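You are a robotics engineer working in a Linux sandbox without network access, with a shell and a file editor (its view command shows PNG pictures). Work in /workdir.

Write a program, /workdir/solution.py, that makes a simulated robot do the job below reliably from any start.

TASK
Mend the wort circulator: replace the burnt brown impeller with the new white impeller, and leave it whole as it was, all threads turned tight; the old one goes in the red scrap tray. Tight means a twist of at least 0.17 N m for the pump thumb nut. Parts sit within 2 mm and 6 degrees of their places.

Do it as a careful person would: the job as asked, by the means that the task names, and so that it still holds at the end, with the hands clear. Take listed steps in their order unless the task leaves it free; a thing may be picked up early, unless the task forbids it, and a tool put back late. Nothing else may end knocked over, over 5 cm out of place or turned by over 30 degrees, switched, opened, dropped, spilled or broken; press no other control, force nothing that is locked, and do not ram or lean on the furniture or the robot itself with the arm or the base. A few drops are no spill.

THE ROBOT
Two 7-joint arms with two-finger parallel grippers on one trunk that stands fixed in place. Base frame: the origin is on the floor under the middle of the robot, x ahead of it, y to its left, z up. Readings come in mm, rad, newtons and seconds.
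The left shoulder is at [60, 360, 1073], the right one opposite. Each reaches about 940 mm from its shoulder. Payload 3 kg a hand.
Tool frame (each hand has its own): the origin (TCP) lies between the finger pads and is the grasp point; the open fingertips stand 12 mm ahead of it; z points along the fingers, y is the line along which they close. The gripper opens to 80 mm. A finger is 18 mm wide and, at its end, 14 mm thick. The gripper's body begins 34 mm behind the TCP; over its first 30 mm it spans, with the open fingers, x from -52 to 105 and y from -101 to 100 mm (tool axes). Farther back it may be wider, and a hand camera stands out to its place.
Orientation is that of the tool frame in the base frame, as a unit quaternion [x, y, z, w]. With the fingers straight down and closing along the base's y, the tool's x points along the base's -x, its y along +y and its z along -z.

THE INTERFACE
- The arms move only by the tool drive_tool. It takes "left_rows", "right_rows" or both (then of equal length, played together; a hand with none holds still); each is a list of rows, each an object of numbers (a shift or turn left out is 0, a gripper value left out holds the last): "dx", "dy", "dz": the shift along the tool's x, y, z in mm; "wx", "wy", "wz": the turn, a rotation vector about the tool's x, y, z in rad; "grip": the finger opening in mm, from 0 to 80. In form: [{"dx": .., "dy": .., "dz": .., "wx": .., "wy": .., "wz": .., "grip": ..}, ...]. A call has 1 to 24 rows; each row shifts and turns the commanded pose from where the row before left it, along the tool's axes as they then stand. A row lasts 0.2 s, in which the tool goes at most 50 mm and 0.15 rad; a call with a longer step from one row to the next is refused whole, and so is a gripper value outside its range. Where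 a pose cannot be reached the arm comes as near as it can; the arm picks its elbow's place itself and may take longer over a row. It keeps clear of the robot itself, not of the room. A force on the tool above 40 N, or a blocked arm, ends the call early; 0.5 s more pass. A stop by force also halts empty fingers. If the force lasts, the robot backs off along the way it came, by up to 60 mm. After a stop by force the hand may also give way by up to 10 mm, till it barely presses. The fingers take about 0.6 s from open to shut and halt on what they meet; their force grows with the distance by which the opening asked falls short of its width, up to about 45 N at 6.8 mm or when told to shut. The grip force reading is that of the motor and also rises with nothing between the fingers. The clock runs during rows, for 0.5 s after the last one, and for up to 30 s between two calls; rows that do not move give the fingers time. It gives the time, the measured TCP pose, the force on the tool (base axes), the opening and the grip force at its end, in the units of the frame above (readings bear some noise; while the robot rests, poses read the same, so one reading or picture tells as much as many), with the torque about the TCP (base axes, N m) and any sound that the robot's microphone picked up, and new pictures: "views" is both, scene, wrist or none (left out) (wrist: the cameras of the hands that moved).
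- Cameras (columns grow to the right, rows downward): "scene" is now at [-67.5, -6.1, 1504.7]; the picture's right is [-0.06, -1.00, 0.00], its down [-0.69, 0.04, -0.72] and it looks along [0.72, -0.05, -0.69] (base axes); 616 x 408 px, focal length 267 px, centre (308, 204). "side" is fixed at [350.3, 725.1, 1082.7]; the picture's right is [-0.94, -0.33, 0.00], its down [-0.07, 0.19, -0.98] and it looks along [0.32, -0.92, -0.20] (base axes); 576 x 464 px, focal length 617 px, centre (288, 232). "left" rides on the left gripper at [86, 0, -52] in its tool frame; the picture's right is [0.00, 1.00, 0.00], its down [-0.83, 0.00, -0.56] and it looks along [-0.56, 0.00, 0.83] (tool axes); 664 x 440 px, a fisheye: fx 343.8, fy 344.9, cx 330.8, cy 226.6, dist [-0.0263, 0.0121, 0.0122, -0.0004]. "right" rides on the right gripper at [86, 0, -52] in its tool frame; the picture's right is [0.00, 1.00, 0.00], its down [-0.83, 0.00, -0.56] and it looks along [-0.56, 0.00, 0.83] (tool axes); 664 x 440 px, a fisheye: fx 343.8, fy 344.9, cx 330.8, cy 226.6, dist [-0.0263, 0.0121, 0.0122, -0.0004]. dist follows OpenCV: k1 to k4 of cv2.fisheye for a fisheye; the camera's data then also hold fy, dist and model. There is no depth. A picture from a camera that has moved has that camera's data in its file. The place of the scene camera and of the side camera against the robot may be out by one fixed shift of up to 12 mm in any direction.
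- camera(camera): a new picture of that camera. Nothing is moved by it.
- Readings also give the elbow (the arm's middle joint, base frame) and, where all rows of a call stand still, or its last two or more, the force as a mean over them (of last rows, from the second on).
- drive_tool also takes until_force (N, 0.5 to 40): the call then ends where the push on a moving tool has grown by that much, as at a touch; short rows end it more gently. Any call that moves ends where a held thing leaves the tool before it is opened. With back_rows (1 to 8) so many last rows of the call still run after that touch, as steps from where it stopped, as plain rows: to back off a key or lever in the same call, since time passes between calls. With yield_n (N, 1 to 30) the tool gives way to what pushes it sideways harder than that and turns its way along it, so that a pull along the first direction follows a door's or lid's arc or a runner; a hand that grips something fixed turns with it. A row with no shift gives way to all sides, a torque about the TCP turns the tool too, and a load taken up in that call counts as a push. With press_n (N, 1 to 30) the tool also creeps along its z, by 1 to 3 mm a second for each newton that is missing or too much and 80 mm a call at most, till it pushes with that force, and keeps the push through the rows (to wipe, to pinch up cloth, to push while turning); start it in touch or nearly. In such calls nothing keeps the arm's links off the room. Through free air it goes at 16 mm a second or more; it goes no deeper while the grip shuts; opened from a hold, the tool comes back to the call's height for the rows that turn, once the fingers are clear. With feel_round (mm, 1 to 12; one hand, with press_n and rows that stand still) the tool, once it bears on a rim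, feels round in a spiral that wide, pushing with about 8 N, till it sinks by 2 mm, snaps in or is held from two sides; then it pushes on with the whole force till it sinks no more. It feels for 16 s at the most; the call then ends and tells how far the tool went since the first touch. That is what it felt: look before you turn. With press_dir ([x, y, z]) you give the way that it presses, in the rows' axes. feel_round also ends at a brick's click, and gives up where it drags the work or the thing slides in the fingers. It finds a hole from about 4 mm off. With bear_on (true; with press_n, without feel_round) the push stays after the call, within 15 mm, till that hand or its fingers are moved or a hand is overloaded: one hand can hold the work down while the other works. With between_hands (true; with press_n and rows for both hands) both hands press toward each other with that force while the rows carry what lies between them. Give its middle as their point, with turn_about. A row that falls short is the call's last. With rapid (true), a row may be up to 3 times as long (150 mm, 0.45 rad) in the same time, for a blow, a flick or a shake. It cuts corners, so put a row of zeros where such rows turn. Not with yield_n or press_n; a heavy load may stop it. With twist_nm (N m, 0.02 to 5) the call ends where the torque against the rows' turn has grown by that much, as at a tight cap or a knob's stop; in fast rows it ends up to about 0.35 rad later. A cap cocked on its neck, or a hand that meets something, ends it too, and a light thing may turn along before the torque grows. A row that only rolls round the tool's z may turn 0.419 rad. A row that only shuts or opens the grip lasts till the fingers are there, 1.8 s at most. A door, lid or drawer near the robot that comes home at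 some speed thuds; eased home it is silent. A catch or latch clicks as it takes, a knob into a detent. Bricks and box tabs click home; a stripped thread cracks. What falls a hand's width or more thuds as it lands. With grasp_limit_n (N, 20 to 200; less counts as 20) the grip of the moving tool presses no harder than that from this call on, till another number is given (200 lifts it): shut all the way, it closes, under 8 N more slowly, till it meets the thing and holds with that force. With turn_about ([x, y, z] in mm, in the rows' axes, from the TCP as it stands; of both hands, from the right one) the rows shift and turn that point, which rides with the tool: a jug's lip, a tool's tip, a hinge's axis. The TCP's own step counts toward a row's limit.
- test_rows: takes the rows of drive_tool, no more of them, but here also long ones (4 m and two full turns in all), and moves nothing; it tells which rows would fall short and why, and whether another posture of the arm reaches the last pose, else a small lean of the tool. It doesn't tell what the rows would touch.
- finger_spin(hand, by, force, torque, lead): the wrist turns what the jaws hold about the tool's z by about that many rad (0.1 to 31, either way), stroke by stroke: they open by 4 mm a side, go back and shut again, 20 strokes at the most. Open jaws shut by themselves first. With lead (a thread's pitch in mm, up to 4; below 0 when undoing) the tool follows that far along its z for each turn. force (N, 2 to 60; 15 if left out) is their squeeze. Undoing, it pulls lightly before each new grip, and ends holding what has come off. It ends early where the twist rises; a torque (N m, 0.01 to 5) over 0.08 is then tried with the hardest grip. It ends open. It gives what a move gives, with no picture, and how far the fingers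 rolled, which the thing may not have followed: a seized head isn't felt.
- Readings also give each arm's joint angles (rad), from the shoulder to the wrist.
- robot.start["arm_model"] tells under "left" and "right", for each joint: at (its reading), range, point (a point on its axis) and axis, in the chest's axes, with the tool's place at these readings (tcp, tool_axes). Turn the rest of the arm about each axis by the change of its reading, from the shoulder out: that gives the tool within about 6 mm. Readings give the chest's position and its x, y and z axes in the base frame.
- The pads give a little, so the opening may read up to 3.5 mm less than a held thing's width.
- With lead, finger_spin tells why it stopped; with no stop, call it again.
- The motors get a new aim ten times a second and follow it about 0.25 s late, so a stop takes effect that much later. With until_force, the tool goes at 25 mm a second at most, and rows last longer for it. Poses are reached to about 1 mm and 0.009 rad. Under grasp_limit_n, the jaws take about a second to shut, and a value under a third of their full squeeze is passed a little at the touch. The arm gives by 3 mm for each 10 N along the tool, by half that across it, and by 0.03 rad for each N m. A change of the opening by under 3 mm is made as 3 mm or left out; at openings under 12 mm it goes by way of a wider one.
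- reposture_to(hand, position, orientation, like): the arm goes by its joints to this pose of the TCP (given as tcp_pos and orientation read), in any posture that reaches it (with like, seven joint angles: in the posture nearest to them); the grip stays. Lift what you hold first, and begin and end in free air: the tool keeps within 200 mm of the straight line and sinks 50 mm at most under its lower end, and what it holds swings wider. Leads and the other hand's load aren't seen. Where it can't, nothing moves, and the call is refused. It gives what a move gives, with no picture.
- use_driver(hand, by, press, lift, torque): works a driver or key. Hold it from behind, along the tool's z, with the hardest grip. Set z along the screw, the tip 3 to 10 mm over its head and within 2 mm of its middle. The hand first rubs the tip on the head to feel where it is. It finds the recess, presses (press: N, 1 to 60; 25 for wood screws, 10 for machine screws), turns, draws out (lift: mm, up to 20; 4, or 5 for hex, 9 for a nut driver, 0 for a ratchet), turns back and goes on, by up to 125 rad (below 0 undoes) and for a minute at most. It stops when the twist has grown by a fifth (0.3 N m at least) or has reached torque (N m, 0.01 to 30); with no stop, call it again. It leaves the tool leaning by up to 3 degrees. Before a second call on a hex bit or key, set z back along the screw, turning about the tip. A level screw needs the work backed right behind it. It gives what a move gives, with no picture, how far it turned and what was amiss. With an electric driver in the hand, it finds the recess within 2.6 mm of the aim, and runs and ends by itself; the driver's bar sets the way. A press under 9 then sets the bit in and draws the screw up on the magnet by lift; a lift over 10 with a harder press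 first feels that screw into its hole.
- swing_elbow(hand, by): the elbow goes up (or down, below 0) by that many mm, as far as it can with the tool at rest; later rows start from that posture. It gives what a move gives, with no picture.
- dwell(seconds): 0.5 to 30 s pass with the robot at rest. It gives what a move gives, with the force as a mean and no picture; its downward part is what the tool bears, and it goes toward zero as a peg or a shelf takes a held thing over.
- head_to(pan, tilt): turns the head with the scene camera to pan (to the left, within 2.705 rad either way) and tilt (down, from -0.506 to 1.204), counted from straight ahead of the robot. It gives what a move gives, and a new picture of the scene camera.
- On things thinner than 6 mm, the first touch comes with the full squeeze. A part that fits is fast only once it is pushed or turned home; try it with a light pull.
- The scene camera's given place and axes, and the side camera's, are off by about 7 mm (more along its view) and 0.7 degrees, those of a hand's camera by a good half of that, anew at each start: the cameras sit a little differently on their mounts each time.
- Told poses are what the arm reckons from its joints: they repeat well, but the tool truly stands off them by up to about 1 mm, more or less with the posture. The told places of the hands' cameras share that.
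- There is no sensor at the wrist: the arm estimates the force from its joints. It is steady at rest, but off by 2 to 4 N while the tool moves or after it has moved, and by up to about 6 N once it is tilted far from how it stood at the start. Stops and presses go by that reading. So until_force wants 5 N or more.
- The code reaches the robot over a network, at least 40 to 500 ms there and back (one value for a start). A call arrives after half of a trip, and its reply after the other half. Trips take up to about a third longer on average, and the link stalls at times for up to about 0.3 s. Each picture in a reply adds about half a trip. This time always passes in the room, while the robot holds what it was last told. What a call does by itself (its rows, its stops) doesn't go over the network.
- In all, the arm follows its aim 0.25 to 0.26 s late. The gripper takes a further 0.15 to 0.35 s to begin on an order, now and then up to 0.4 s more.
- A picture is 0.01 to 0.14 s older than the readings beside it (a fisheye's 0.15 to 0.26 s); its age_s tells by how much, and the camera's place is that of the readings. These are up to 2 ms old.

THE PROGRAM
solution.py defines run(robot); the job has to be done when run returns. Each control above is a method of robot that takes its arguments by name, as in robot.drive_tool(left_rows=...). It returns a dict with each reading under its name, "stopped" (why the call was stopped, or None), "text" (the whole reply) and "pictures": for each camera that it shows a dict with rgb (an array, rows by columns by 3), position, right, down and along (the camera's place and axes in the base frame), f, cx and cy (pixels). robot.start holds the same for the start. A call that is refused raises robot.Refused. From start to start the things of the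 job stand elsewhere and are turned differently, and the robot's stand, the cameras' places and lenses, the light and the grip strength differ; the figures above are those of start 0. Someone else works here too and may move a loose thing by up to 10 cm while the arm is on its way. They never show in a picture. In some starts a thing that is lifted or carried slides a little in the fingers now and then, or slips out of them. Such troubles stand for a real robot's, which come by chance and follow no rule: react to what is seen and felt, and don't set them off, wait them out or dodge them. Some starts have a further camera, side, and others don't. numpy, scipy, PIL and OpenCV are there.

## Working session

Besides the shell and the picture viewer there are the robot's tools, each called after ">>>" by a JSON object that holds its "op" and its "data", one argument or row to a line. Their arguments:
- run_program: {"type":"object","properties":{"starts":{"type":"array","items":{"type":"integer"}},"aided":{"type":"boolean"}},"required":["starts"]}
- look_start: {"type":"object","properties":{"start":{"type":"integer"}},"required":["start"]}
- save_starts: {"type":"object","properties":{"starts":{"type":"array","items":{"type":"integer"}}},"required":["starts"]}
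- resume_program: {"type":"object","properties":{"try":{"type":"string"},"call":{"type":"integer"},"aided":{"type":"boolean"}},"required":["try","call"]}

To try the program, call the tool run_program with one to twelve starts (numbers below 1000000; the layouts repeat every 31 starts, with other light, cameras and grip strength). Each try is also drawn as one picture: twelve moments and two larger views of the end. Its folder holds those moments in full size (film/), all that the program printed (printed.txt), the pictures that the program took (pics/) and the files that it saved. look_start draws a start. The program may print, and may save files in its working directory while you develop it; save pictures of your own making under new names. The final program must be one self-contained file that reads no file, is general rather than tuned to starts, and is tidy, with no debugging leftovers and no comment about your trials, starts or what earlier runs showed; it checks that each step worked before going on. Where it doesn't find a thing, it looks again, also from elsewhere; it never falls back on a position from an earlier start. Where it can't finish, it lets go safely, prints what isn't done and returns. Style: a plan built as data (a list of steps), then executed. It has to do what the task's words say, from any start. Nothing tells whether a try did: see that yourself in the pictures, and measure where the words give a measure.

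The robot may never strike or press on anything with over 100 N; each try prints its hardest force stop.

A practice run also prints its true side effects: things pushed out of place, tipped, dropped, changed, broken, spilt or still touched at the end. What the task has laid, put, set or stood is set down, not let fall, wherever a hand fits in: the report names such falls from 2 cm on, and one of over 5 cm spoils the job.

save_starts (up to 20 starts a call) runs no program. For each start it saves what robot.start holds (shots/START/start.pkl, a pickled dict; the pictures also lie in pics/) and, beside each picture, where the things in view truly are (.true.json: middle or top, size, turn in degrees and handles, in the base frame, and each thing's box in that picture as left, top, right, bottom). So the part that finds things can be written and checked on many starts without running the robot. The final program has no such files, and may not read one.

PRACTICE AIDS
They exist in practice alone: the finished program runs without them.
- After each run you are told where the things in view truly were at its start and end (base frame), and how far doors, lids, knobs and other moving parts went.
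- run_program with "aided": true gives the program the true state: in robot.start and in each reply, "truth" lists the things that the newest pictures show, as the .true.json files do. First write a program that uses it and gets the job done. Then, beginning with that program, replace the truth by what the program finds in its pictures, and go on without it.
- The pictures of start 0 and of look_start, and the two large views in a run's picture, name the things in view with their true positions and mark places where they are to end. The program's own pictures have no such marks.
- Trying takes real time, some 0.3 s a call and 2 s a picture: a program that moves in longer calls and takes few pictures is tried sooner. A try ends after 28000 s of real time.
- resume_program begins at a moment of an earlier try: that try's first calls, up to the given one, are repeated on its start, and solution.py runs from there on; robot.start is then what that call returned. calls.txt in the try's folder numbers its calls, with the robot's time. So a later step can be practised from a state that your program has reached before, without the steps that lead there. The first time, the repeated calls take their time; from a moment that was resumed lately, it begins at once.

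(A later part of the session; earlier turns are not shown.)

```bash
cd /workdir; ls; wc -l src/*.py; cat build.sh
```

```text
__pycache__
build.sh
dev
pics
runs
shots
solution.py
src
start0
  230 src/10_geometry.py
  128 src/20_things.py
  301 src/30_vision.py
  158 src/40_arm.py
  332 src/50_scene.py
  345 src/60_job.py
 1494 total
#!/bin/bash
# ./build.sh            final program
# ./build.sh dev [x.py] with logging hooks (and an extra dev file)
cd /workdir
if [ "$1" = dev ]; then shift; cat src/*.py dev/hooks.py "$@" > solution.py; else cat src/*.py > solution.py; fi
python3 -m py_compile solution.py && wc -l solution.py
```

```bash
cd /workdir; cat src/00* src/10_geometry.py src/20_things.py 2>/dev/null
```

```text
"""Mends the wort circulator: nuts and head off, impeller changed, head and nuts on again.

Lengths are in mm and angles in rad. A pose is a 4 x 4 matrix, in the base frame unless said
otherwise. Parts are found by fitting the edges of simple solid models to the hand cameras' pictures.
"""
import contextlib
import functools
import itertools
import math
import types

import cv2
import numpy as np
from scipy.spatial.transform import Rotation


class Trouble(Exception):
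    """A step cannot be finished."""


class Mishap(Trouble):
    """Something went wrong that another attempt may put right."""


# ---------------------------------------------------------------- geometry

def shift(x=0.0, y=0.0, z=0.0):
    pose = np.eye(4)
    pose[:3, 3] = x, y, z
    return pose


def turn(x=0.0, y=0.0, z=0.0):
    """The pose that turns by this rotation vector."""
    pose = np.eye(4)
    pose[:3, :3] = cv2.Rodrigues(np.array([x, y, z], float))[0]
    return pose


def nudge(six):
    return shift(*six[:3]) @ turn(*six[3:])


def about(point, change):
    """The same change, with its turn made about a point."""
    return shift(*point) @ change @ shift(*-np.asarray(point))


def inverse(pose):
    back = np.eye(4)
    back[:3, :3] = pose[:3, :3].T
    back[:3, 3] = -pose[:3, :3].T @ pose[:3, 3]
    return back


def moved(pose, points):
    return np.asarray(points, float) @ pose[:3, :3].T + pose[:3, 3]


def rotation_between(a, b):
    """The rotation vector, in the axes of pose a, that turns it into pose b."""
    return Rotation.from_matrix(a[:3, :3].T @ b[:3, :3]).as_rotvec()


def gap(a, b):
    return float(np.linalg.norm(a[:3, 3] - b[:3, 3]))


def flat_gap(a, b):
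    return float(np.linalg.norm(a[:2, 3] - b[:2, 3]))


def yaw_of(pose):
    return math.atan2(pose[1, 0], pose[0, 0])


def tilt_of(pose):
    return math.acos(np.clip(pose[2, 2], -1, 1))


def wrapped(angle):
    return (angle + math.pi) % (2 * math.pi) - math.pi


# ---------------------------------------------------------------- solids and their edges

EDGE_STEP = 1.5
SKIN = 0.35


def spaced(low, high, step):
    return np.linspace(low, high, math.ceil((high - low) / step) + 1)


def line_samples(a, b):
    a, b = np.array(a, float), np.array(b, float)
    length = np.linalg.norm(b - a)
    count = max(1, int(length / EDGE_STEP))
    points = a + np.outer((np.arange(count) + 0.5) / count, b - a)
    return np.hstack([points, np.tile((b - a) / length, (count, 1))])


def circle_samples(radius, z):
    count = max(16, int(2 * math.pi * radius / EDGE_STEP))
    angle = (np.arange(count) + 0.5) * 2 * math.pi / count
    cos, sin = np.cos(angle), np.sin(angle)
    return np.column_stack([radius * cos, radius * sin, np.full(count, z), -sin, cos, np.zeros(count)])


def span(start, ray, low, high):
    """The stretch of each ray, as multiples of it, that lies between two bounds."""
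    ray = np.where(np.abs(ray) < 1e-9, 1e-9, ray)
    a, b = (low - start) / ray, (high - start) / ray
    return np.minimum(a, b), np.maximum(a, b)


def box_hides(points, eye, low, high):
    near, far = span(points, eye - points, low, high)
    return np.maximum(near.max(1), 0) < np.minimum(far.min(1), 1)


def box_distance(points, low, high):
    out = np.maximum(low - points, points - high)
    return np.linalg.norm(np.maximum(out, 0), axis=1) + np.minimum(out.max(1), 0)


class Rod:
    """A cylinder along the z of its place.

    `shows` names the edges to look for (foot, top, sides), `stops` what it is in the way of.
    """

    def __init__(self, radius, foot, top, shows='foot top sides', place=np.eye(4), stops='hand eye'):
        self.radius, self.foot, self.top = radius, foot, top
        self.shows, self.place, self.stops = shows, place, stops
        self.rims = [circle_samples(radius, z) for name, z in (('foot', foot), ('top', top)) if name in shows]

    def edges(self, eye):
        away = math.hypot(eye[0], eye[1])
        if 'sides' not in self.shows or away <= self.radius:
            return self.rims
        angles = math.atan2(eye[1], eye[0]) + np.array([-1, 1]) * math.acos(self.radius / away)
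        return self.rims + [line_samples((x, y, self.foot), (x, y, self.top))
                            for x, y in self.radius * np.column_stack([np.cos(angles), np.sin(angles)])]

    def hides(self, points, eye):
        ray = eye - points
        a = (ray[:, :2] ** 2).sum(1) + 1e-9
        b = (ray[:, :2] * points[:, :2]).sum(1)
        square = b * b - a * ((points[:, :2] ** 2).sum(1) - (self.radius - SKIN) ** 2)
        root = np.sqrt(np.maximum(square, 0))
        near, far = span(points[:, 2], ray[:, 2], self.foot + SKIN, self.top - SKIN)
        near, far = np.maximum(near, (-b - root) / a), np.minimum(far, (-b + root) / a)
        return (square > 0) & (np.maximum(near, 0) < np.minimum(far, 1))

    def surface(self):
        angles = np.linspace(0, 2 * math.pi, 24 if self.radius > 15 else 8, endpoint=False)
        rim = self.radius * np.column_stack([np.cos(angles), np.sin(angles)])
        return np.array([(*spot, z) for z in spaced(self.foot, self.top, max(16, self.radius)) for spot in rim])

    def distance(self, points):
        out = np.hypot(points[:, 0], points[:, 1]) - self.radius
        up = np.maximum(self.foot - points[:, 2], points[:, 2] - self.top)
        return np.hypot(np.maximum(out, 0), np.maximum(up, 0)) + np.minimum(np.maximum(out, up), 0)


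class Slab:
    """A box in the axes of its place. Its edges to look for are its outline and those of its top."""

    def __init__(self, xs, ys, zs, shows='outline top', place=np.eye(4), stops='hand eye'):
        self.bounds = np.sort(np.array([xs, ys, zs], float), axis=1)
        self.low, self.high = self.bounds.T
        self.shows, self.place, self.stops, self.lines = shows, place, stops, []
        for axes in itertools.combinations(range(3), 2) if shows else ():
            for ends in itertools.product((0, 1), repeat=2):
                start, stop = self.low.copy(), self.high.copy()
                start[list(axes)] = stop[list(axes)] = self.bounds[axes, ends]
                self.lines.append((list(zip(axes, ends)), line_samples(start, stop)))

    def edges(self, eye):
        facing = np.column_stack([eye < self.low, eye > self.high])
        return [line for faces, line in self.lines
                if facing[faces[0]] != facing[faces[1]] or ('top' in self.shows and (2, 1) in faces)]

    def hides(self, points, eye):
        return box_hides(points, eye, self.low + SKIN, self.high - SKIN)

    def surface(self):
        grid = np.array(list(itertools.product(*(spaced(*bound, 12) for bound in self.bounds))))
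        return grid[self.distance(grid) > -0.01]

    def distance(self, points):
        return box_distance(points, self.low, self.high)


def ring(radius, z, place=np.eye(4)):
    """A circle drawn on a face, such as the mouth of a hole."""
    return Rod(radius, z, z, 'top', place, stops='')


class Shape:
    """A thing made of rods and slabs. All points and eyes are given in its own axes."""

    def __init__(self, *pieces):
        self.pieces = [(piece, inverse(piece.place)) for piece in pieces]
        self.solids = [(piece, back) for piece, back in self.pieces if 'hand' in piece.stops]
        points = np.vstack([moved(piece.place, piece.surface()) for piece, _ in self.solids])
        self.low, self.high = points.min(0), points.max(0)
        self.points = points[self.distance(points) > -1]

    def outline(self, eye):
        """Points and directions of the edges that can be seen from the eye."""
        found = np.vstack([np.hstack([moved(piece.place, edge[:, :3]), edge[:, 3:] @ piece.place[:3, :3].T])
                           for piece, back in self.pieces for edge in piece.edges(moved(back, eye))])
        return found[~self.hides(found[:, :3], eye)]

    def hides(self, points, eye):
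        hidden = box_hides(points, eye, self.low, self.high)
        if hidden.any():
            hidden[hidden] = np.any([piece.hides(moved(back, points[hidden]), moved(back, eye))
                                     for piece, back in self.pieces if 'eye' in piece.stops], axis=0)
        return hidden

    def distance(self, points):
        """How far the points are from the shape: exact up to 30 mm, a lower bound beyond."""
        far = box_distance(points, self.low, self.high)
        near = far < 30
        if near.any():
            far[near] = np.min([piece.distance(moved(back, points[near])) for piece, back in self.solids], axis=0)
        return far


# ---------------------------------------------------------------- the things
# Each has its origin in the middle of its foot. The pump's outlet points along -x.

STUD_Y = 52.0
DECK = 66.0
NUT_SEAT = 72.0
THREAD_LENGTH = 6.0
TRAY_FLOOR = 4.0


def pump_pieces():
    return [Slab((-50, 50), (-55, 55), (0, 3.5), 'outline'),
            Slab((-12, 12), (-77, 77), (0, 3), 'outline'),
            Rod(40.7, 0, 34.2, 'top'),
            Rod(35.5, 34.2, DECK, 'foot sides'),
            Slab((-12.4, 12.4), (-64.8, 64.8), (56.7, DECK - 0.5), 'outline'),
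            ring(30.2, DECK + 0.4), ring(32.8, DECK + 0.4),
            *(Rod(3, DECK - 1, 91, 'sides', shift(y=y)) for y in (-STUD_Y, STUD_Y))]


def head_pieces(place=np.eye(4)):
    outlet = place @ shift(z=10.6) @ turn(y=-math.pi / 2)
    return [Rod(36, 0, 18.8, place=place),
            Slab((-13, 13), (-64.8, 64.8), (0, 5.8), place=place),
            *(ring(3.8, 5.8, place @ shift(y=y)) for y in (-STUD_Y, STUD_Y)),
            Rod(15.5, 0, 24, '', place),
            Rod(13.5, 18.8, 52, 'top sides', place), ring(9.7, 52, place),
            Rod(7, 30, 63.8, 'top sides', outlet), ring(4, 63.8, outlet)]


def nut_pieces(place=np.eye(4)):
    return [Rod(11.6, 5, 16, place=place), Rod(8, 0, 5.5, 'foot', place), ring(3.2, 16, place), ring(3.2, 0, place)]


@functools.lru_cache(None)
def hand_shape(opening, whole=False):
    """The gripper in the tool's axes: what hides things from its camera, or the whole of it."""
    tip = 12 if whole else 10
    pieces = [Slab((-32, 32), (-101, 101), (-46, -34), '')]
    for side in (turn(), turn(z=math.pi)):
        pad = side @ shift(y=opening / 2)
        pieces += [Slab((-9, 9), (0, 14), (-9, tip), '', pad),
                   Slab((-10, 10), (-9, 1), (-38, 0), '', pad @ shift(y=14, z=-1) @ turn(x=0.62))]
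    if whole:
        pieces += [Slab((-52, -32), (-45, 45), (-55, -44), ''), Slab((32, 85), (-22, 22), (-49, -38), ''),
                   Slab((85, 106), (-22, 22), (-96, -52), ''), Rod(58, -230, -100, ''),
                   Slab((-32, 32), (-101, 101), (-100, -99), '')]
    return Shape(*pieces)


HAND_CORNERS = np.array([(9, 0, 12), (-9, 0, 12), (85, 0, -38), (106, 0, -52), (-32, 0, -34), (-52, 0, -44)])
PUMP = Shape(*pump_pieces())
HEAD = Shape(*head_pieces())
NUT = Shape(*nut_pieces())
WHOLE_PUMP = Shape(*pump_pieces(), *head_pieces(shift(z=DECK)),
                   *nut_pieces(shift(0, STUD_Y, NUT_SEAT)), *nut_pieces(shift(0, -STUD_Y, NUT_SEAT)))
IMPELLER = Shape(Rod(16, 0, 31.5, 'foot sides'), Rod(26.8, 31.5, 33.5), Rod(25.5, 33.5, 40.6, '', stops='hand'),
                 Rod(8, 33.5, 56, 'top sides'), ring(3.5, 56))
TRAY = Shape(Slab((-54, 54), (-64, 64), (0, 29), 'outline', stops=''),
             Slab((-52, 52), (-62, 62), (0, TRAY_FLOOR), ''),
             *(Slab((-53, 53), (side * 60, side * 64), (0, 29), '') for side in (-1, 1)),
             *(Slab((side * 50, side * 54), (-63, 63), (0, 29), '') for side in (-1, 1)))

# Bounds on green over red and on blue over red, with the picture's own cast taken out.
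TINTS = {'yellow': ((0.65, 1.1), (0.0, 0.58)), 'brown': ((0.5, 0.95), (0.3, 0.84)),
         'red': ((0.0, 0.55), (0.0, 0.55)), 'plain': ((0.87, 1.35), (0.8, 1.4))}


class Thing:
    """A loose thing, and where it is believed to be.

    middle: height of its middle on its axis. tilts: the tilts in degrees at which it can lie.
    holds: where the fingers can take it, the best first. period: the turn about its axis after
    which it looks the same, or 0 if it is round. seat: its pose on the pump.
    entry: how far above its seat it first meets the pump.
    """

    def __init__(self, name, shape, tint, middle, tilts=(0,), holds=(), period=0.0, seat=None, entry=0.0):
        self.name, self.shape, self.tint, self.middle = name, shape, tint, np.array([0, 0, middle], float)
        self.tilts, self.holds, self.period, self.seat, self.entry = tilts, holds, period, seat, entry
        self.core = self.middle + 0.7 * (shape.points[::len(shape.points) // 20] - self.middle)
        self.pose, self.dropped = None, False

    def place(self):
        return moved(self.pose, self.middle)

    def nearest_tilt(self):
        return min(self.tilts, key=lambda tilt: abs(tilt - math.degrees(tilt_of(self.pose))))

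    def resting(self, tilt):
        """Its pose when it lies at this tilt on the plane z = 0, with its middle over the origin."""
        pose = turn(y=math.radians(tilt)) @ shift(*-self.middle)
        return shift(z=-moved(pose, self.shape.points)[:, 2].min()) @ pose

    def rests(self, tilt):
        """The ways in which it can lie on a plane at this tilt, in steps of turn."""
        period = 2 * math.pi if tilt % 180 else self.period
        step = 7 / self.shape.high[:2].max()
        return [turn(z=yaw) @ self.resting(tilt) for yaw in np.arange(0, period or step, step)]


def across(width, *heights):
    """Holds across the axis. A hold is a pose whose y axis joins the pads, and the width there."""
    return [(shift(z=height), width) for height in heights]


def end_to_end(length, *offsets):
    return [(shift(offset, 0, length / 2) @ turn(x=sign * math.pi / 2), length) for offset in offsets for sign in (1, -1)]


def thumb_nut(name, y):
    return Thing(name, NUT, 'yellow', 10.5, (0, 54, 90, 180), across(23.2, 15, 18, 10, 3) + end_to_end(16, 0),
                 seat=shift(0, y, NUT_SEAT), entry=19)


def impeller(name, tint):
    return Thing(name, IMPELLER, tint, 32, (0, 72, 139, 180), across(16, 57) + across(32, 12) + end_to_end(56, -5, 5),
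                 seat=shift(z=36), entry=33)


def all_things():
    things = [thumb_nut('right nut', -STUD_Y), thumb_nut('left nut', STUD_Y),
              Thing('head', HEAD, 'plain', 5, (0,), across(27, 42), 2 * math.pi, seat=shift(z=DECK), entry=25),
              impeller('old impeller', 'brown'), impeller('new impeller', 'plain'),
              Thing('tray', TRAY, 'red', 2, period=math.pi)]
    return {thing.name: thing for thing in things}
```

```bash
cd /workdir; cat src/30_vision.py
```

```text
# ---------------------------------------------------------------- pictures

class View:
    """One picture of a hand camera, with its edge maps and the hand's state when it was taken."""

    def __init__(self, picture, tool, opening, mount):
        self.tool, self.camera, self.fingers = tool, tool @ mount, hand_shape(round(opening))
        self.focus = np.array([picture['f'], picture['fy']], float)
        self.centre = np.array([picture['cx'], picture['cy']], float)
        self.bend = [*picture['dist'][::-1], 1]
        rgb = np.asarray(picture['rgb'], np.float32)
        self.size = np.array(rgb.shape[1::-1])
        smooth = cv2.GaussianBlur(rgb, (0, 0), 0.7)
        light = np.sqrt(cv2.GaussianBlur(rgb.mean(2), (0, 0), 4) + 10)[..., None]
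        across, down = self.slopes = [cv2.Sobel(smooth, cv2.CV_32F, *order) / light for order in ((1, 0), (0, 1))]
        power = (across ** 2 + down ** 2).sum(2)
        self.grain = max(math.sqrt(np.percentile(power, 30)), 0.3)
        self.bearing = np.dstack([(across ** 2 - down ** 2).sum(2), 2 * (across * down).sum(2)])
        self.bearing /= (power + (3 * self.grain) ** 2)[..., None]
        colour = cv2.GaussianBlur(rgb, (0, 0), 1.2) + 1
        ratios = colour[..., 1:] / colour[..., :1]
        greyish = (np.abs(np.log(ratios)) < 0.4).all(2) & (colour[..., 1] > 40)
        self.ratios = ratios / (np.median(ratios[greyish], axis=0) if greyish.any() else 1)
        self.maps = {}

    def tinted(self, tint):
        if tint not in self.maps:
            low, high = np.array(TINTS[tint]).T
            self.maps[tint] = ((self.ratios > low) & (self.ratios < high)).all(2).astype(np.float32)
        return self.maps[tint]

    def bearings(self, blur):
        """The directions of the edges as doubled angles, spread over so many pixels."""
        blur = round(2 * min(max(blur, 0.5), 6)) / 2
        if blur not in self.maps:
            self.maps[blur] = cv2.GaussianBlur(self.bearing, (0, 0), blur) * math.hypot(1, blur / 1.5)
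        return self.maps[blur]

    def project(self, points):
        """Pixels of points given in the camera's axes."""
        aside = np.hypot(points[..., 0], points[..., 1]) + 1e-9
        angle = np.arctan2(aside, points[..., 2])
        reach = angle * np.polyval(self.bend, np.minimum(angle, 1.3) ** 2)
        return points[..., :2] * (reach / aside)[..., None] * self.focus + self.centre

    def pixels(self, points):
        return self.project(moved(inverse(self.camera), points))

    def rays(self, pixels):
        """Directions in the base frame along which these pixels look."""
        flat = (np.asarray(pixels, float) - self.centre) / self.focus
        angle = reach = np.hypot(flat[..., 0], flat[..., 1]) + 1e-9
        for _ in range(6):
            angle = reach / np.polyval(self.bend, np.minimum(angle, 1.3) ** 2)
        rays = np.concatenate([flat * (np.sin(angle) / reach)[..., None], np.cos(angle)[..., None]], -1)
        return rays @ self.camera[:3, :3].T

    def inside(self, pixels, margin=6):
        within = ((pixels >= margin) & (pixels < self.size - margin)).all(-1)
        return within & (np.linalg.norm((pixels - self.centre) / self.focus, axis=-1) < 1.07)

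    def shows(self, points, others=()):
        """Which of these points lie in the picture with neither the hand nor other things before them."""
        seen = self.inside(self.pixels(points))
        for shape, pose in [(self.fingers, self.tool), *others]:
            back = inverse(pose)
            seen &= ~shape.hides(moved(back, points), moved(back, self.camera[:3, 3]))
        return seen

    def outline(self, shape, pose, others=()):
        """The shape's visible edge points in its own axes, with their pixels and edge normals."""
        edges = shape.outline(moved(inverse(pose), self.camera[:3, 3]))
        edges = edges[self.shows(moved(pose, edges[:, :3]), others)]
        pixels = self.pixels(moved(pose, edges[:, :3]))
        along = self.pixels(moved(pose, edges[:, :3] + 0.1 * edges[:, 3:])) - pixels
        along /= np.linalg.norm(along, axis=1, keepdims=True) + 1e-9
        return edges[:, :3], pixels, along[:, ::-1] * (1, -1)

    def nearest_edges(self, pixels, normals, reach):
        """How far along each normal the likeliest edge lies, and how clear it is (0 to 1)."""
        steps = np.arange(-2 * reach - 1, 2 * reach + 1.01, 0.5)
        tangents = normals[:, ::-1] * (1, -1)
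        spots = pixels[:, None] + steps[None, :, None] * normals[:, None]
        slopes = [sum(sample(slope, spots + side * tangents[:, None]) for side in (-1.2, 0, 1.2)) / 3
                  for slope in self.slopes]
        across, along = (np.linalg.norm(slopes[0] * way[:, None, :1] + slopes[1] * way[:, None, 1:], axis=2)
                         for way in (normals, tangents))
        before, here, after = across[:, :-2], across[:, 1:-1], across[:, 2:]
        strength = np.maximum(here - 1.5 * along[:, 1:-1], 0) ** 2
        clear = strength / (strength + (2.5 * self.grain) ** 2) * ((here >= before) & (here > after))
        liking = clear * here ** 0.3 * np.exp(-0.5 * (steps[1:-1] / reach) ** 2)
        best = np.arange(len(pixels)), liking.argmax(1)
        curve = np.minimum(before[best] - 2 * here[best] + after[best], -1e-6)
        offset = steps[1:-1][best[1]] + 0.25 * np.clip((before[best] - after[best]) / curve, -1, 1)
        return offset, clear[best]

    def agreement(self, shape, pose, others=()):
        """The share of the shape's outline that the picture shows, and how many points were tried."""
        _, pixels, normals = self.outline(shape, pose, others)
        if len(pixels) < 12:
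            return 0.0, len(pixels)
        offset, clear = self.nearest_edges(pixels, normals, 1.0)
        return float(np.mean(clear * np.exp(-0.5 * offset ** 2))), len(pixels)


def sample(image, spots):
    return cv2.remap(image, spots.astype(np.float32), None, cv2.INTER_LINEAR, borderMode=cv2.BORDER_REPLICATE)


def fit(sights, arrange, spread, reaches=(4, 3, 2, 1.5, 1, 1), others=()):
    """Fits shapes' outlines to the edges in the pictures.

    sights lists (view, shape). arrange(values) gives, for each sight, the camera's pose and the
    shape's pose. The values start at 0 and are expected to lie within their spread.
    """
    spread = np.asarray(spread, float)
    values = np.zeros(len(spread))
    for reach in reaches:
        matches = []
        for (view, shape), (camera, pose) in zip(sights, arrange(values)):
            points, pixels, normals = view.outline(shape, view.camera @ inverse(camera) @ pose, others)
            offset, clear = view.nearest_edges(pixels, normals, reach) if len(points) else (np.zeros(0),) * 2
            matches.append((view, points, normals, (pixels * normals).sum(1) + offset, clear))

        def misses(trial):
            return np.concatenate([
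                (view.project(moved(inverse(camera) @ pose, points)) * normals).sum(1) - target
                for (view, points, normals, target, _), (camera, pose) in zip(matches, arrange(trial))])

        clear = np.concatenate([match[4] for match in matches])
        miss = misses(values)
        slope = np.column_stack([(misses(values + step) - miss) * 1e3 for step in np.diag(spread) / 1e3])
        change = np.zeros(len(spread))
        for _ in range(5):
            weight = clear / (1 + ((miss + slope @ change) / (0.6 * reach)) ** 2)
            weighed = slope.T * weight
            change = -np.linalg.solve(weighed @ slope + np.eye(len(spread)), weighed @ miss + values / spread)
        values = values + change * spread
    return values


def refine(views, shape, pose, axes, spread, others=(), reaches=(4, 3, 2, 1.5, 1, 1)):
    """The pose near the given one that fits best. spread: how far it may shift along and turn about the axes."""
    def nudged(values):
        return axes @ nudge(values) @ inverse(axes) @ pose

    sights = [(view, shape) for view in views]
    return nudged(fit(sights, lambda values: [(view.camera, nudged(values)) for view in views],
                      spread, reaches, others))


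def likeness(views, thing, pose, others):
    """How well the pictures bear out the thing at this pose, from 0 to 1."""
    shares, counts = np.array([view.agreement(thing.shape, pose, others) for view in views]).T
    core = moved(pose, thing.core)
    tints = np.concatenate([sample(view.tinted(thing.tint), view.pixels(core)[None])[0][view.shows(core, others)]
                            for view in views])
    if len(tints) < 4 or tints.mean() < 0.5:
        return 0.0
    return float(shares @ counts / (counts.sum() + 6))


TILE = 48.0
TILE_STEP = 3.0
TILE_SHIFTS = np.array([(x, y, 0) for x, y in itertools.product(np.arange(-22.5, 23, TILE_STEP), repeat=2)])


def sweep(views, thing, pose, shifts, others):
    """Slides the thing from the pose by these shifts. Gives the best score and the pose that has it."""
    core = moved(pose, thing.core)
    views = [view for view in views if view.shows(core).mean() > 0.3]
    tint = np.max([np.zeros(len(shifts))] + [
        sample(view.tinted(thing.tint), view.pixels(core + shifts[:, None])).mean(1) for view in views], axis=0)
    shifts = shifts[tint > 0.45]
    if not len(shifts):
        return 0.0, pose
    total, weight = np.zeros(len(shifts)), 0.5
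    for view in views:
        points, _, normals = view.outline(thing.shape, pose, others)
        if len(points) < 20:
            continue
        keep = slice(None, None, len(points) // 70 + 1)
        (across, down), points = normals[keep].T, moved(pose, points[keep])
        bearings = view.bearings(0.4 * TILE_STEP * view.focus[0] / gap(view.camera, pose))
        found = sample(bearings, view.pixels(points + shifts[:, None]))
        total += (found[..., 0] * (across ** 2 - down ** 2) + found[..., 1] * 2 * across * down).mean(1)
        weight += 1
    return total.max() / weight, shift(*shifts[total.argmax()]) @ pose


def settle_on(views, thing, pose, others, loose=False):
    """Fits the thing near the pose, resting as it does unless loose. Gives its likeness and its pose."""
    if loose:
        spread = 4, 4, 4, 0.08, 0.08, 0.1
    else:
        spread = (4, 4, 0.15, 0.002, 0.002, 0.1) if abs(pose[2, 2]) > 0.999 else (4, 4, 1, 0.03, 0.03, 0.15)
    pose = refine(views, thing.shape, pose, shift(*moved(pose, thing.middle)), spread, others)
    buried = any((shape.distance(moved(inverse(place) @ pose, thing.core)) < -1).mean() > 0.5
                 for shape, place in others)
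    return (0.0 if buried else likeness(views, thing, pose, others)), pose


def search(views, thing, rests, tiles, others, loose=False):
    """Tries these ways of resting on each tile, a middle and its shifts. Gives likenesses with their poses."""
    swept = [sweep(views, thing, shift(*middle) @ rest, shifts, others) for middle, shifts in tiles for rest in rests]
    swept.sort(key=lambda found: -found[0])
    return [settle_on(views, thing, pose, others, loose) for score, pose in swept[:12] if score > 0.08]


def bundle(views, shape, mount, pump, doubt):
    """The camera's place on the hand and the pump's pose that explain all these pictures together.

    doubt says by how many mm the pump's pose may be off.
    """
    def corrected(values):
        return mount @ nudge(values[:6]), pump @ shift(*values[6:9]) @ turn(z=values[9])

    def arrange(values):
        new_mount, new_pump = corrected(values)
        return [(view.tool @ new_mount, new_pump) for view in views]

    spread = 5, 5, 7, 0.01, 0.01, 0.01, doubt, doubt, doubt, doubt / 300
    return corrected(fit([(view, shape) for view in views], arrange, spread, (14, 10, 7, 5, 3, 2, 1.5, 1, 1)))


def pump_in(view):
    """Finds the whole pump by its pair of brass nuts. Gives the agreement and the pump's pose."""
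    _, _, stats, middles = cv2.connectedComponentsWithStats(view.tinted('yellow').astype(np.uint8))
    blobs = [(ray / -ray[2], area) for ray, area in zip(view.rays(middles[1:]), stats[1:, cv2.CC_STAT_AREA])
             if area > 40 and ray[2] < -0.3]
    best = 0.0, None
    for (a, area_a), (b, area_b) in itertools.combinations(blobs, 2):
        depth = 2 * STUD_Y / (np.linalg.norm(a - b) + 1e-9)
        sizes = [area / (math.pi * (12 * view.focus[0] / (depth * np.linalg.norm(ray))) ** 2)
                 for ray, area in ((a, area_a), (b, area_b))]
        if not (100 < depth < 550 and 0.25 < min(sizes) and 0.6 < max(sizes) < 1.8):
            continue
        middle = view.camera[:3, 3] + depth * (a + b) / 2 - (0, 0, NUT_SEAT + 11)
        ahead = np.array([(a - b)[1], (b - a)[0]])
        ahead *= np.sign(ahead @ middle[:2])
        pose = shift(*middle) @ turn(z=math.atan2(ahead[1], ahead[0]))
        pose = refine([view], WHOLE_PUMP, pose, pose @ shift(z=NUT_SEAT), (10, 10, 15, 0.01, 0.01, 0.1),
                      reaches=(8, 6, 4, 3, 2, 2, 1.5, 1, 1))
        share, count = view.agreement(WHOLE_PUMP, pose)
        if count > 500 and share > best[0]:
            best = share, shift(*pose[:3, 3]) @ turn(z=yaw_of(pose))
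    return best


class Table:
    """A map of the table round the pump: its front edge, and where things stand that have no model."""

    CELL = 4.0
    XS, YS = np.arange(-280, 320, CELL), np.arange(-500, 440, CELL)

    def __init__(self, pump, views, known):
        self.pump, self.back, self.z = pump, inverse(pump), pump[2, 3]
        xs, ys = np.meshgrid(self.XS, self.YS, indexing='ij')
        cells = moved(pump, np.dstack([xs, ys, 0 * xs]))
        flat = cells.reshape(-1, 3)
        covered = np.min([shape.distance(moved(inverse(pose), flat + (0, 0, 15))) for shape, pose in known], axis=0)
        seeds = (covered > 22) & (covered < 30)
        top = covered < 22
        for view in views:
            top |= self.bare_in(view, flat, seeds, known)
        top = cv2.morphologyEx(top.reshape(xs.shape).astype(np.uint8), cv2.MORPH_CLOSE, np.ones((5, 5))) > 0
        fronts = top.argmax(0)
        before = xs < self.XS[np.convolve(np.bincount(fronts[fronts > 0], minlength=3), (1, 1, 1), 'same').argmax()]
        _, patches = cv2.connectedComponents((~top & ~np.roll(before, 2, axis=0)).astype(np.uint8))
        clutter = (patches > 0) & (np.bincount(patches.ravel())[patches] > 40) & ~before
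        self.to_edge = self.distances(~before)
        self.to_clutter = self.distances(~clutter) - self.distances(clutter)
        self.spots = cells[::5, ::5][((self.to_edge > 35) & (self.to_clutter > 25) & (xs < 40))[::5, ::5]]

    @staticmethod
    def bare_in(view, cells, seeds, known):
        """Which cells the picture shows as one plain surface with the ground round the known things."""
        edges = np.linalg.norm(view.bearings(1), axis=2) > 0.45
        plain = (~edges & (view.tinted('plain') > 0)).astype(np.uint8)
        _, regions = cv2.connectedComponents(cv2.morphologyEx(plain, cv2.MORPH_OPEN, np.ones((7, 7))), connectivity=4)
        seen = view.shows(cells, known)
        columns, rows = np.clip(view.pixels(cells).round().astype(int), 0, view.size - 1).T
        region = np.where(seen, regions[rows, columns], 0)
        votes = np.bincount(region[seeds], minlength=regions.max() + 1)
        votes[0] = 0
        return (votes > max(20, 0.15 * votes.max()))[region]

    def distances(self, mask):
        return self.CELL * cv2.distanceTransform(mask.astype(np.uint8), cv2.DIST_L2, 5)

    def look_up(self, chart, points):
        index = np.rint((moved(self.back, points)[..., :2] - (self.XS[0], self.YS[0])) / self.CELL).astype(int)
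        index = np.clip(index, 0, np.array(chart.shape) - 1)
        return chart[index[..., 0], index[..., 1]]

    def clearance(self, points):
        """Room between points and the clutter, which is taken to rise steeply from its border."""
        away = self.look_up(self.to_clutter, points)
        return np.maximum(away, 0.45 * (points[..., 2] - self.z - np.minimum(35 - 2 * away, 250)))
```

```bash
cd /workdir; cat src/40_arm.py
```

```text
# ---------------------------------------------------------------- the arms

ROW_KEYS = 'dx', 'dy', 'dz', 'wx', 'wy', 'wz'
ROWS_PER_CALL = 24
TOUCH = 7.0
FINGER_ROOM = 16.0


def pointing_down(yaw, lean=0.0, roll=0.0):
    """The turn of a tool with its fingers down. A positive lean raises its camera."""
    return turn(z=yaw) @ turn(y=math.pi + lean) @ turn(x=roll)


def raised(pose, by):
    return shift(z=by) @ pose


def rows_along(poses):
    return [dict(zip(ROW_KEYS, map(float, (*(inverse(a) @ b)[:3, 3], *rotation_between(a, b)))))
            for a, b in zip(poses, poses[1:])]


class Arm:
    """One arm with its hand camera. aim is the pose last commanded, load the thing in its fingers."""

    def __init__(self, robot, readings, side):
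        self.robot, self.readings, self.side = robot, readings, side
        self.outward = 1 if side == 'left' else -1
        self.shoulder = np.array(readings['chest position']) + (60, 360 * self.outward, 0)
        self.rest = shift(*self.shoulder + (320, 40 * self.outward, 57)) @ pointing_down(0)
        self.aim = self.pose()
        picture = readings['pictures'][side]
        camera = shift(*picture['position'])
        camera[:3, :3] = np.column_stack([picture['right'], picture['down'], picture['along']])
        self.mount = inverse(self.aim) @ camera
        self.calibrated = False
        self.load, self.hold, self.width = None, None, 0.0

    def reading(self, name):
        return self.readings[f'{self.side}_{name}']

    def pose(self):
        pose = shift(*self.reading('tcp_pos'))
        pose[:3, :3] = Rotation.from_quat(self.reading('orientation')).as_matrix()
        return pose

    def view(self, picture):
        return View(picture, self.pose(), self.reading('opening'), self.mount)

    def look(self):
        self.drive([{}])
        return self.view(self.robot.camera(camera=self.side)['pictures'][self.side])

    def azimuth(self, poses):
        return np.arctan2(poses[..., 1, 3] - self.shoulder[1], poses[..., 0, 3] - self.shoulder[0])

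    def wrist_turn(self, poses):
        """How far the tool is turned from facing away from the shoulder."""
        return wrapped(np.arctan2(-poses[..., 0, 1], poses[..., 1, 1]) - self.azimuth(poses))

    def spare_reach(self, poses):
        wrist = poses[..., :3, 3] - 207 * poses[..., :3, 2] - self.shoulder
        return 719 - np.hypot(np.hypot(wrist[..., 0], wrist[..., 1]) - 88, wrist[..., 2])

    def strain(self, poses):
        """A cost for how awkward these tool poses are, endless where they are out of reach."""
        spare, twist = self.spare_reach(poses), np.abs(self.wrist_turn(poses))
        lean = np.arccos(np.clip(-poses[..., 2, 2], -1, 1))
        cost = np.maximum(15 - spare, 0) + 8 * twist + 40 * np.maximum(twist - 1.5, 0) + 60 * lean
        return np.where((spare > 0) & (twist < 2.1) & (lean < 1.1), cost, np.inf)

    def can_reach(self, pose):
        if self.spare_reach(pose) > 15 and abs(self.wrist_turn(pose)) < 1.6 and pose[2, 2] < -0.98:
            return True
        rows = rows_along(self.way(self.aim, pose, 120, 0.4))
        return 'every row is in reach' in self.robot.test_rows(**{f'{self.side}_rows': rows})['text']

    def within_reach(self, pose):
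        """The pose, drawn toward the shoulder as far as need be."""
        azimuth = self.azimuth(pose)
        while self.spare_reach(pose) < 10:
            pose = shift(-10 * math.cos(azimuth), -10 * math.sin(azimuth)) @ pose
        return pose

    def way(self, start, end, step, angle=0.13):
        """Poses along a straight line, on which the wrist turns the way that its joint allows."""
        ends = []
        for pose in (start, end):
            yaw = self.azimuth(pose) + self.wrist_turn(pose)
            ends.append(np.array([*pose[:3, 3], yaw, *rotation_between(pointing_down(yaw), pose)]))
        change = ends[1] - ends[0]
        count = math.ceil(max(1, gap(start, end) / step, (abs(change[3]) + np.linalg.norm(change[4:])) / angle))
        return [shift(*at[:3]) @ pointing_down(at[3]) @ turn(*at[4:]) for at in np.linspace(*ends, count + 1)]

    def drive(self, rows, **options):
        """Plays the rows and tells why they were stopped, if they were. A lost load is a Mishap."""
        for first in range(0, len(rows), ROWS_PER_CALL):
            part = rows[first:first + ROWS_PER_CALL]
            reply = self.robot.drive_tool(**{f'{self.side}_rows': part}, **options)
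            self.readings.update(reply)
            for row in part:
                self.aim = self.aim @ nudge([row.get(key, 0.0) for key in ROW_KEYS])
            if reply['stopped'] or 'press_n' in options or gap(self.aim, self.pose()) > 2:
                self.aim = self.pose()
            if self.load:
                self.follow_load()
            if reply['stopped']:
                return reply['stopped']
        return None

    def follow_load(self):
        thing = self.load
        thing.pose = self.pose() @ self.hold
        if self.reading('opening') < self.width - 5:
            self.load, thing.dropped = None, True
            raise Mishap(f'the {thing.name} slipped out of the fingers')

    def move(self, *targets):
        """Goes through free air."""
        poses = [self.aim]
        for target in targets:
            if gap(poses[-1], target) > 0.05 or np.linalg.norm(rotation_between(poses[-1], target)) > 0.001:
                poses += self.way(poses[-1], target, 40)[1:]
        stopped = self.drive(rows_along(poses))
        if stopped:
            raise Mishap(f'the {self.side} arm was stopped: {stopped}')

    def feel_upward(self, by, step, force=TOUCH):
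        """Goes straight up or down until it meets something, and tells whether it did."""
        return bool(self.drive(rows_along(self.way(self.aim, raised(self.aim, by), step)), until_force=force))

    def steady_at(self, target):
        """Works off what is left to the target. A small bob carries each correction past the dead band."""
        for _ in range(3):
            pose = self.pose()
            error = np.array([*(target - pose)[:3, 3], *target[:3, :3] @ rotation_between(pose, target)])
            if np.linalg.norm(error * (1, 1, 0.4, 60, 60, 60)) < 1:
                return
            aim = about(self.aim[:3, 3], nudge(0.7 * error)) @ self.aim
            self.move(raised(aim, 2.5), aim)

    def open_to(self, opening):
        self.load = None
        if abs(self.reading('opening') - opening) > 2:
            self.drive([{'grip': float(opening)}])

    def grasp(self, thing, grip, width):
        """Shuts the fingers on the thing, which centres it between them."""
        self.drive([{'grip': 0.0}, {}])
        opening = self.reading('opening')
        if not -4 < opening - width < 2.5:
            self.open_to(width + FINGER_ROOM)
            raise Mishap(f'the fingers shut to {opening:.0f} mm instead of on the {thing.name}')
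        hold = inverse(self.pose()) @ thing.pose
        self.hold = shift(y=-(hold @ grip)[1, 3]) @ hold
        self.load, self.width, thing.dropped = thing, width, False
```

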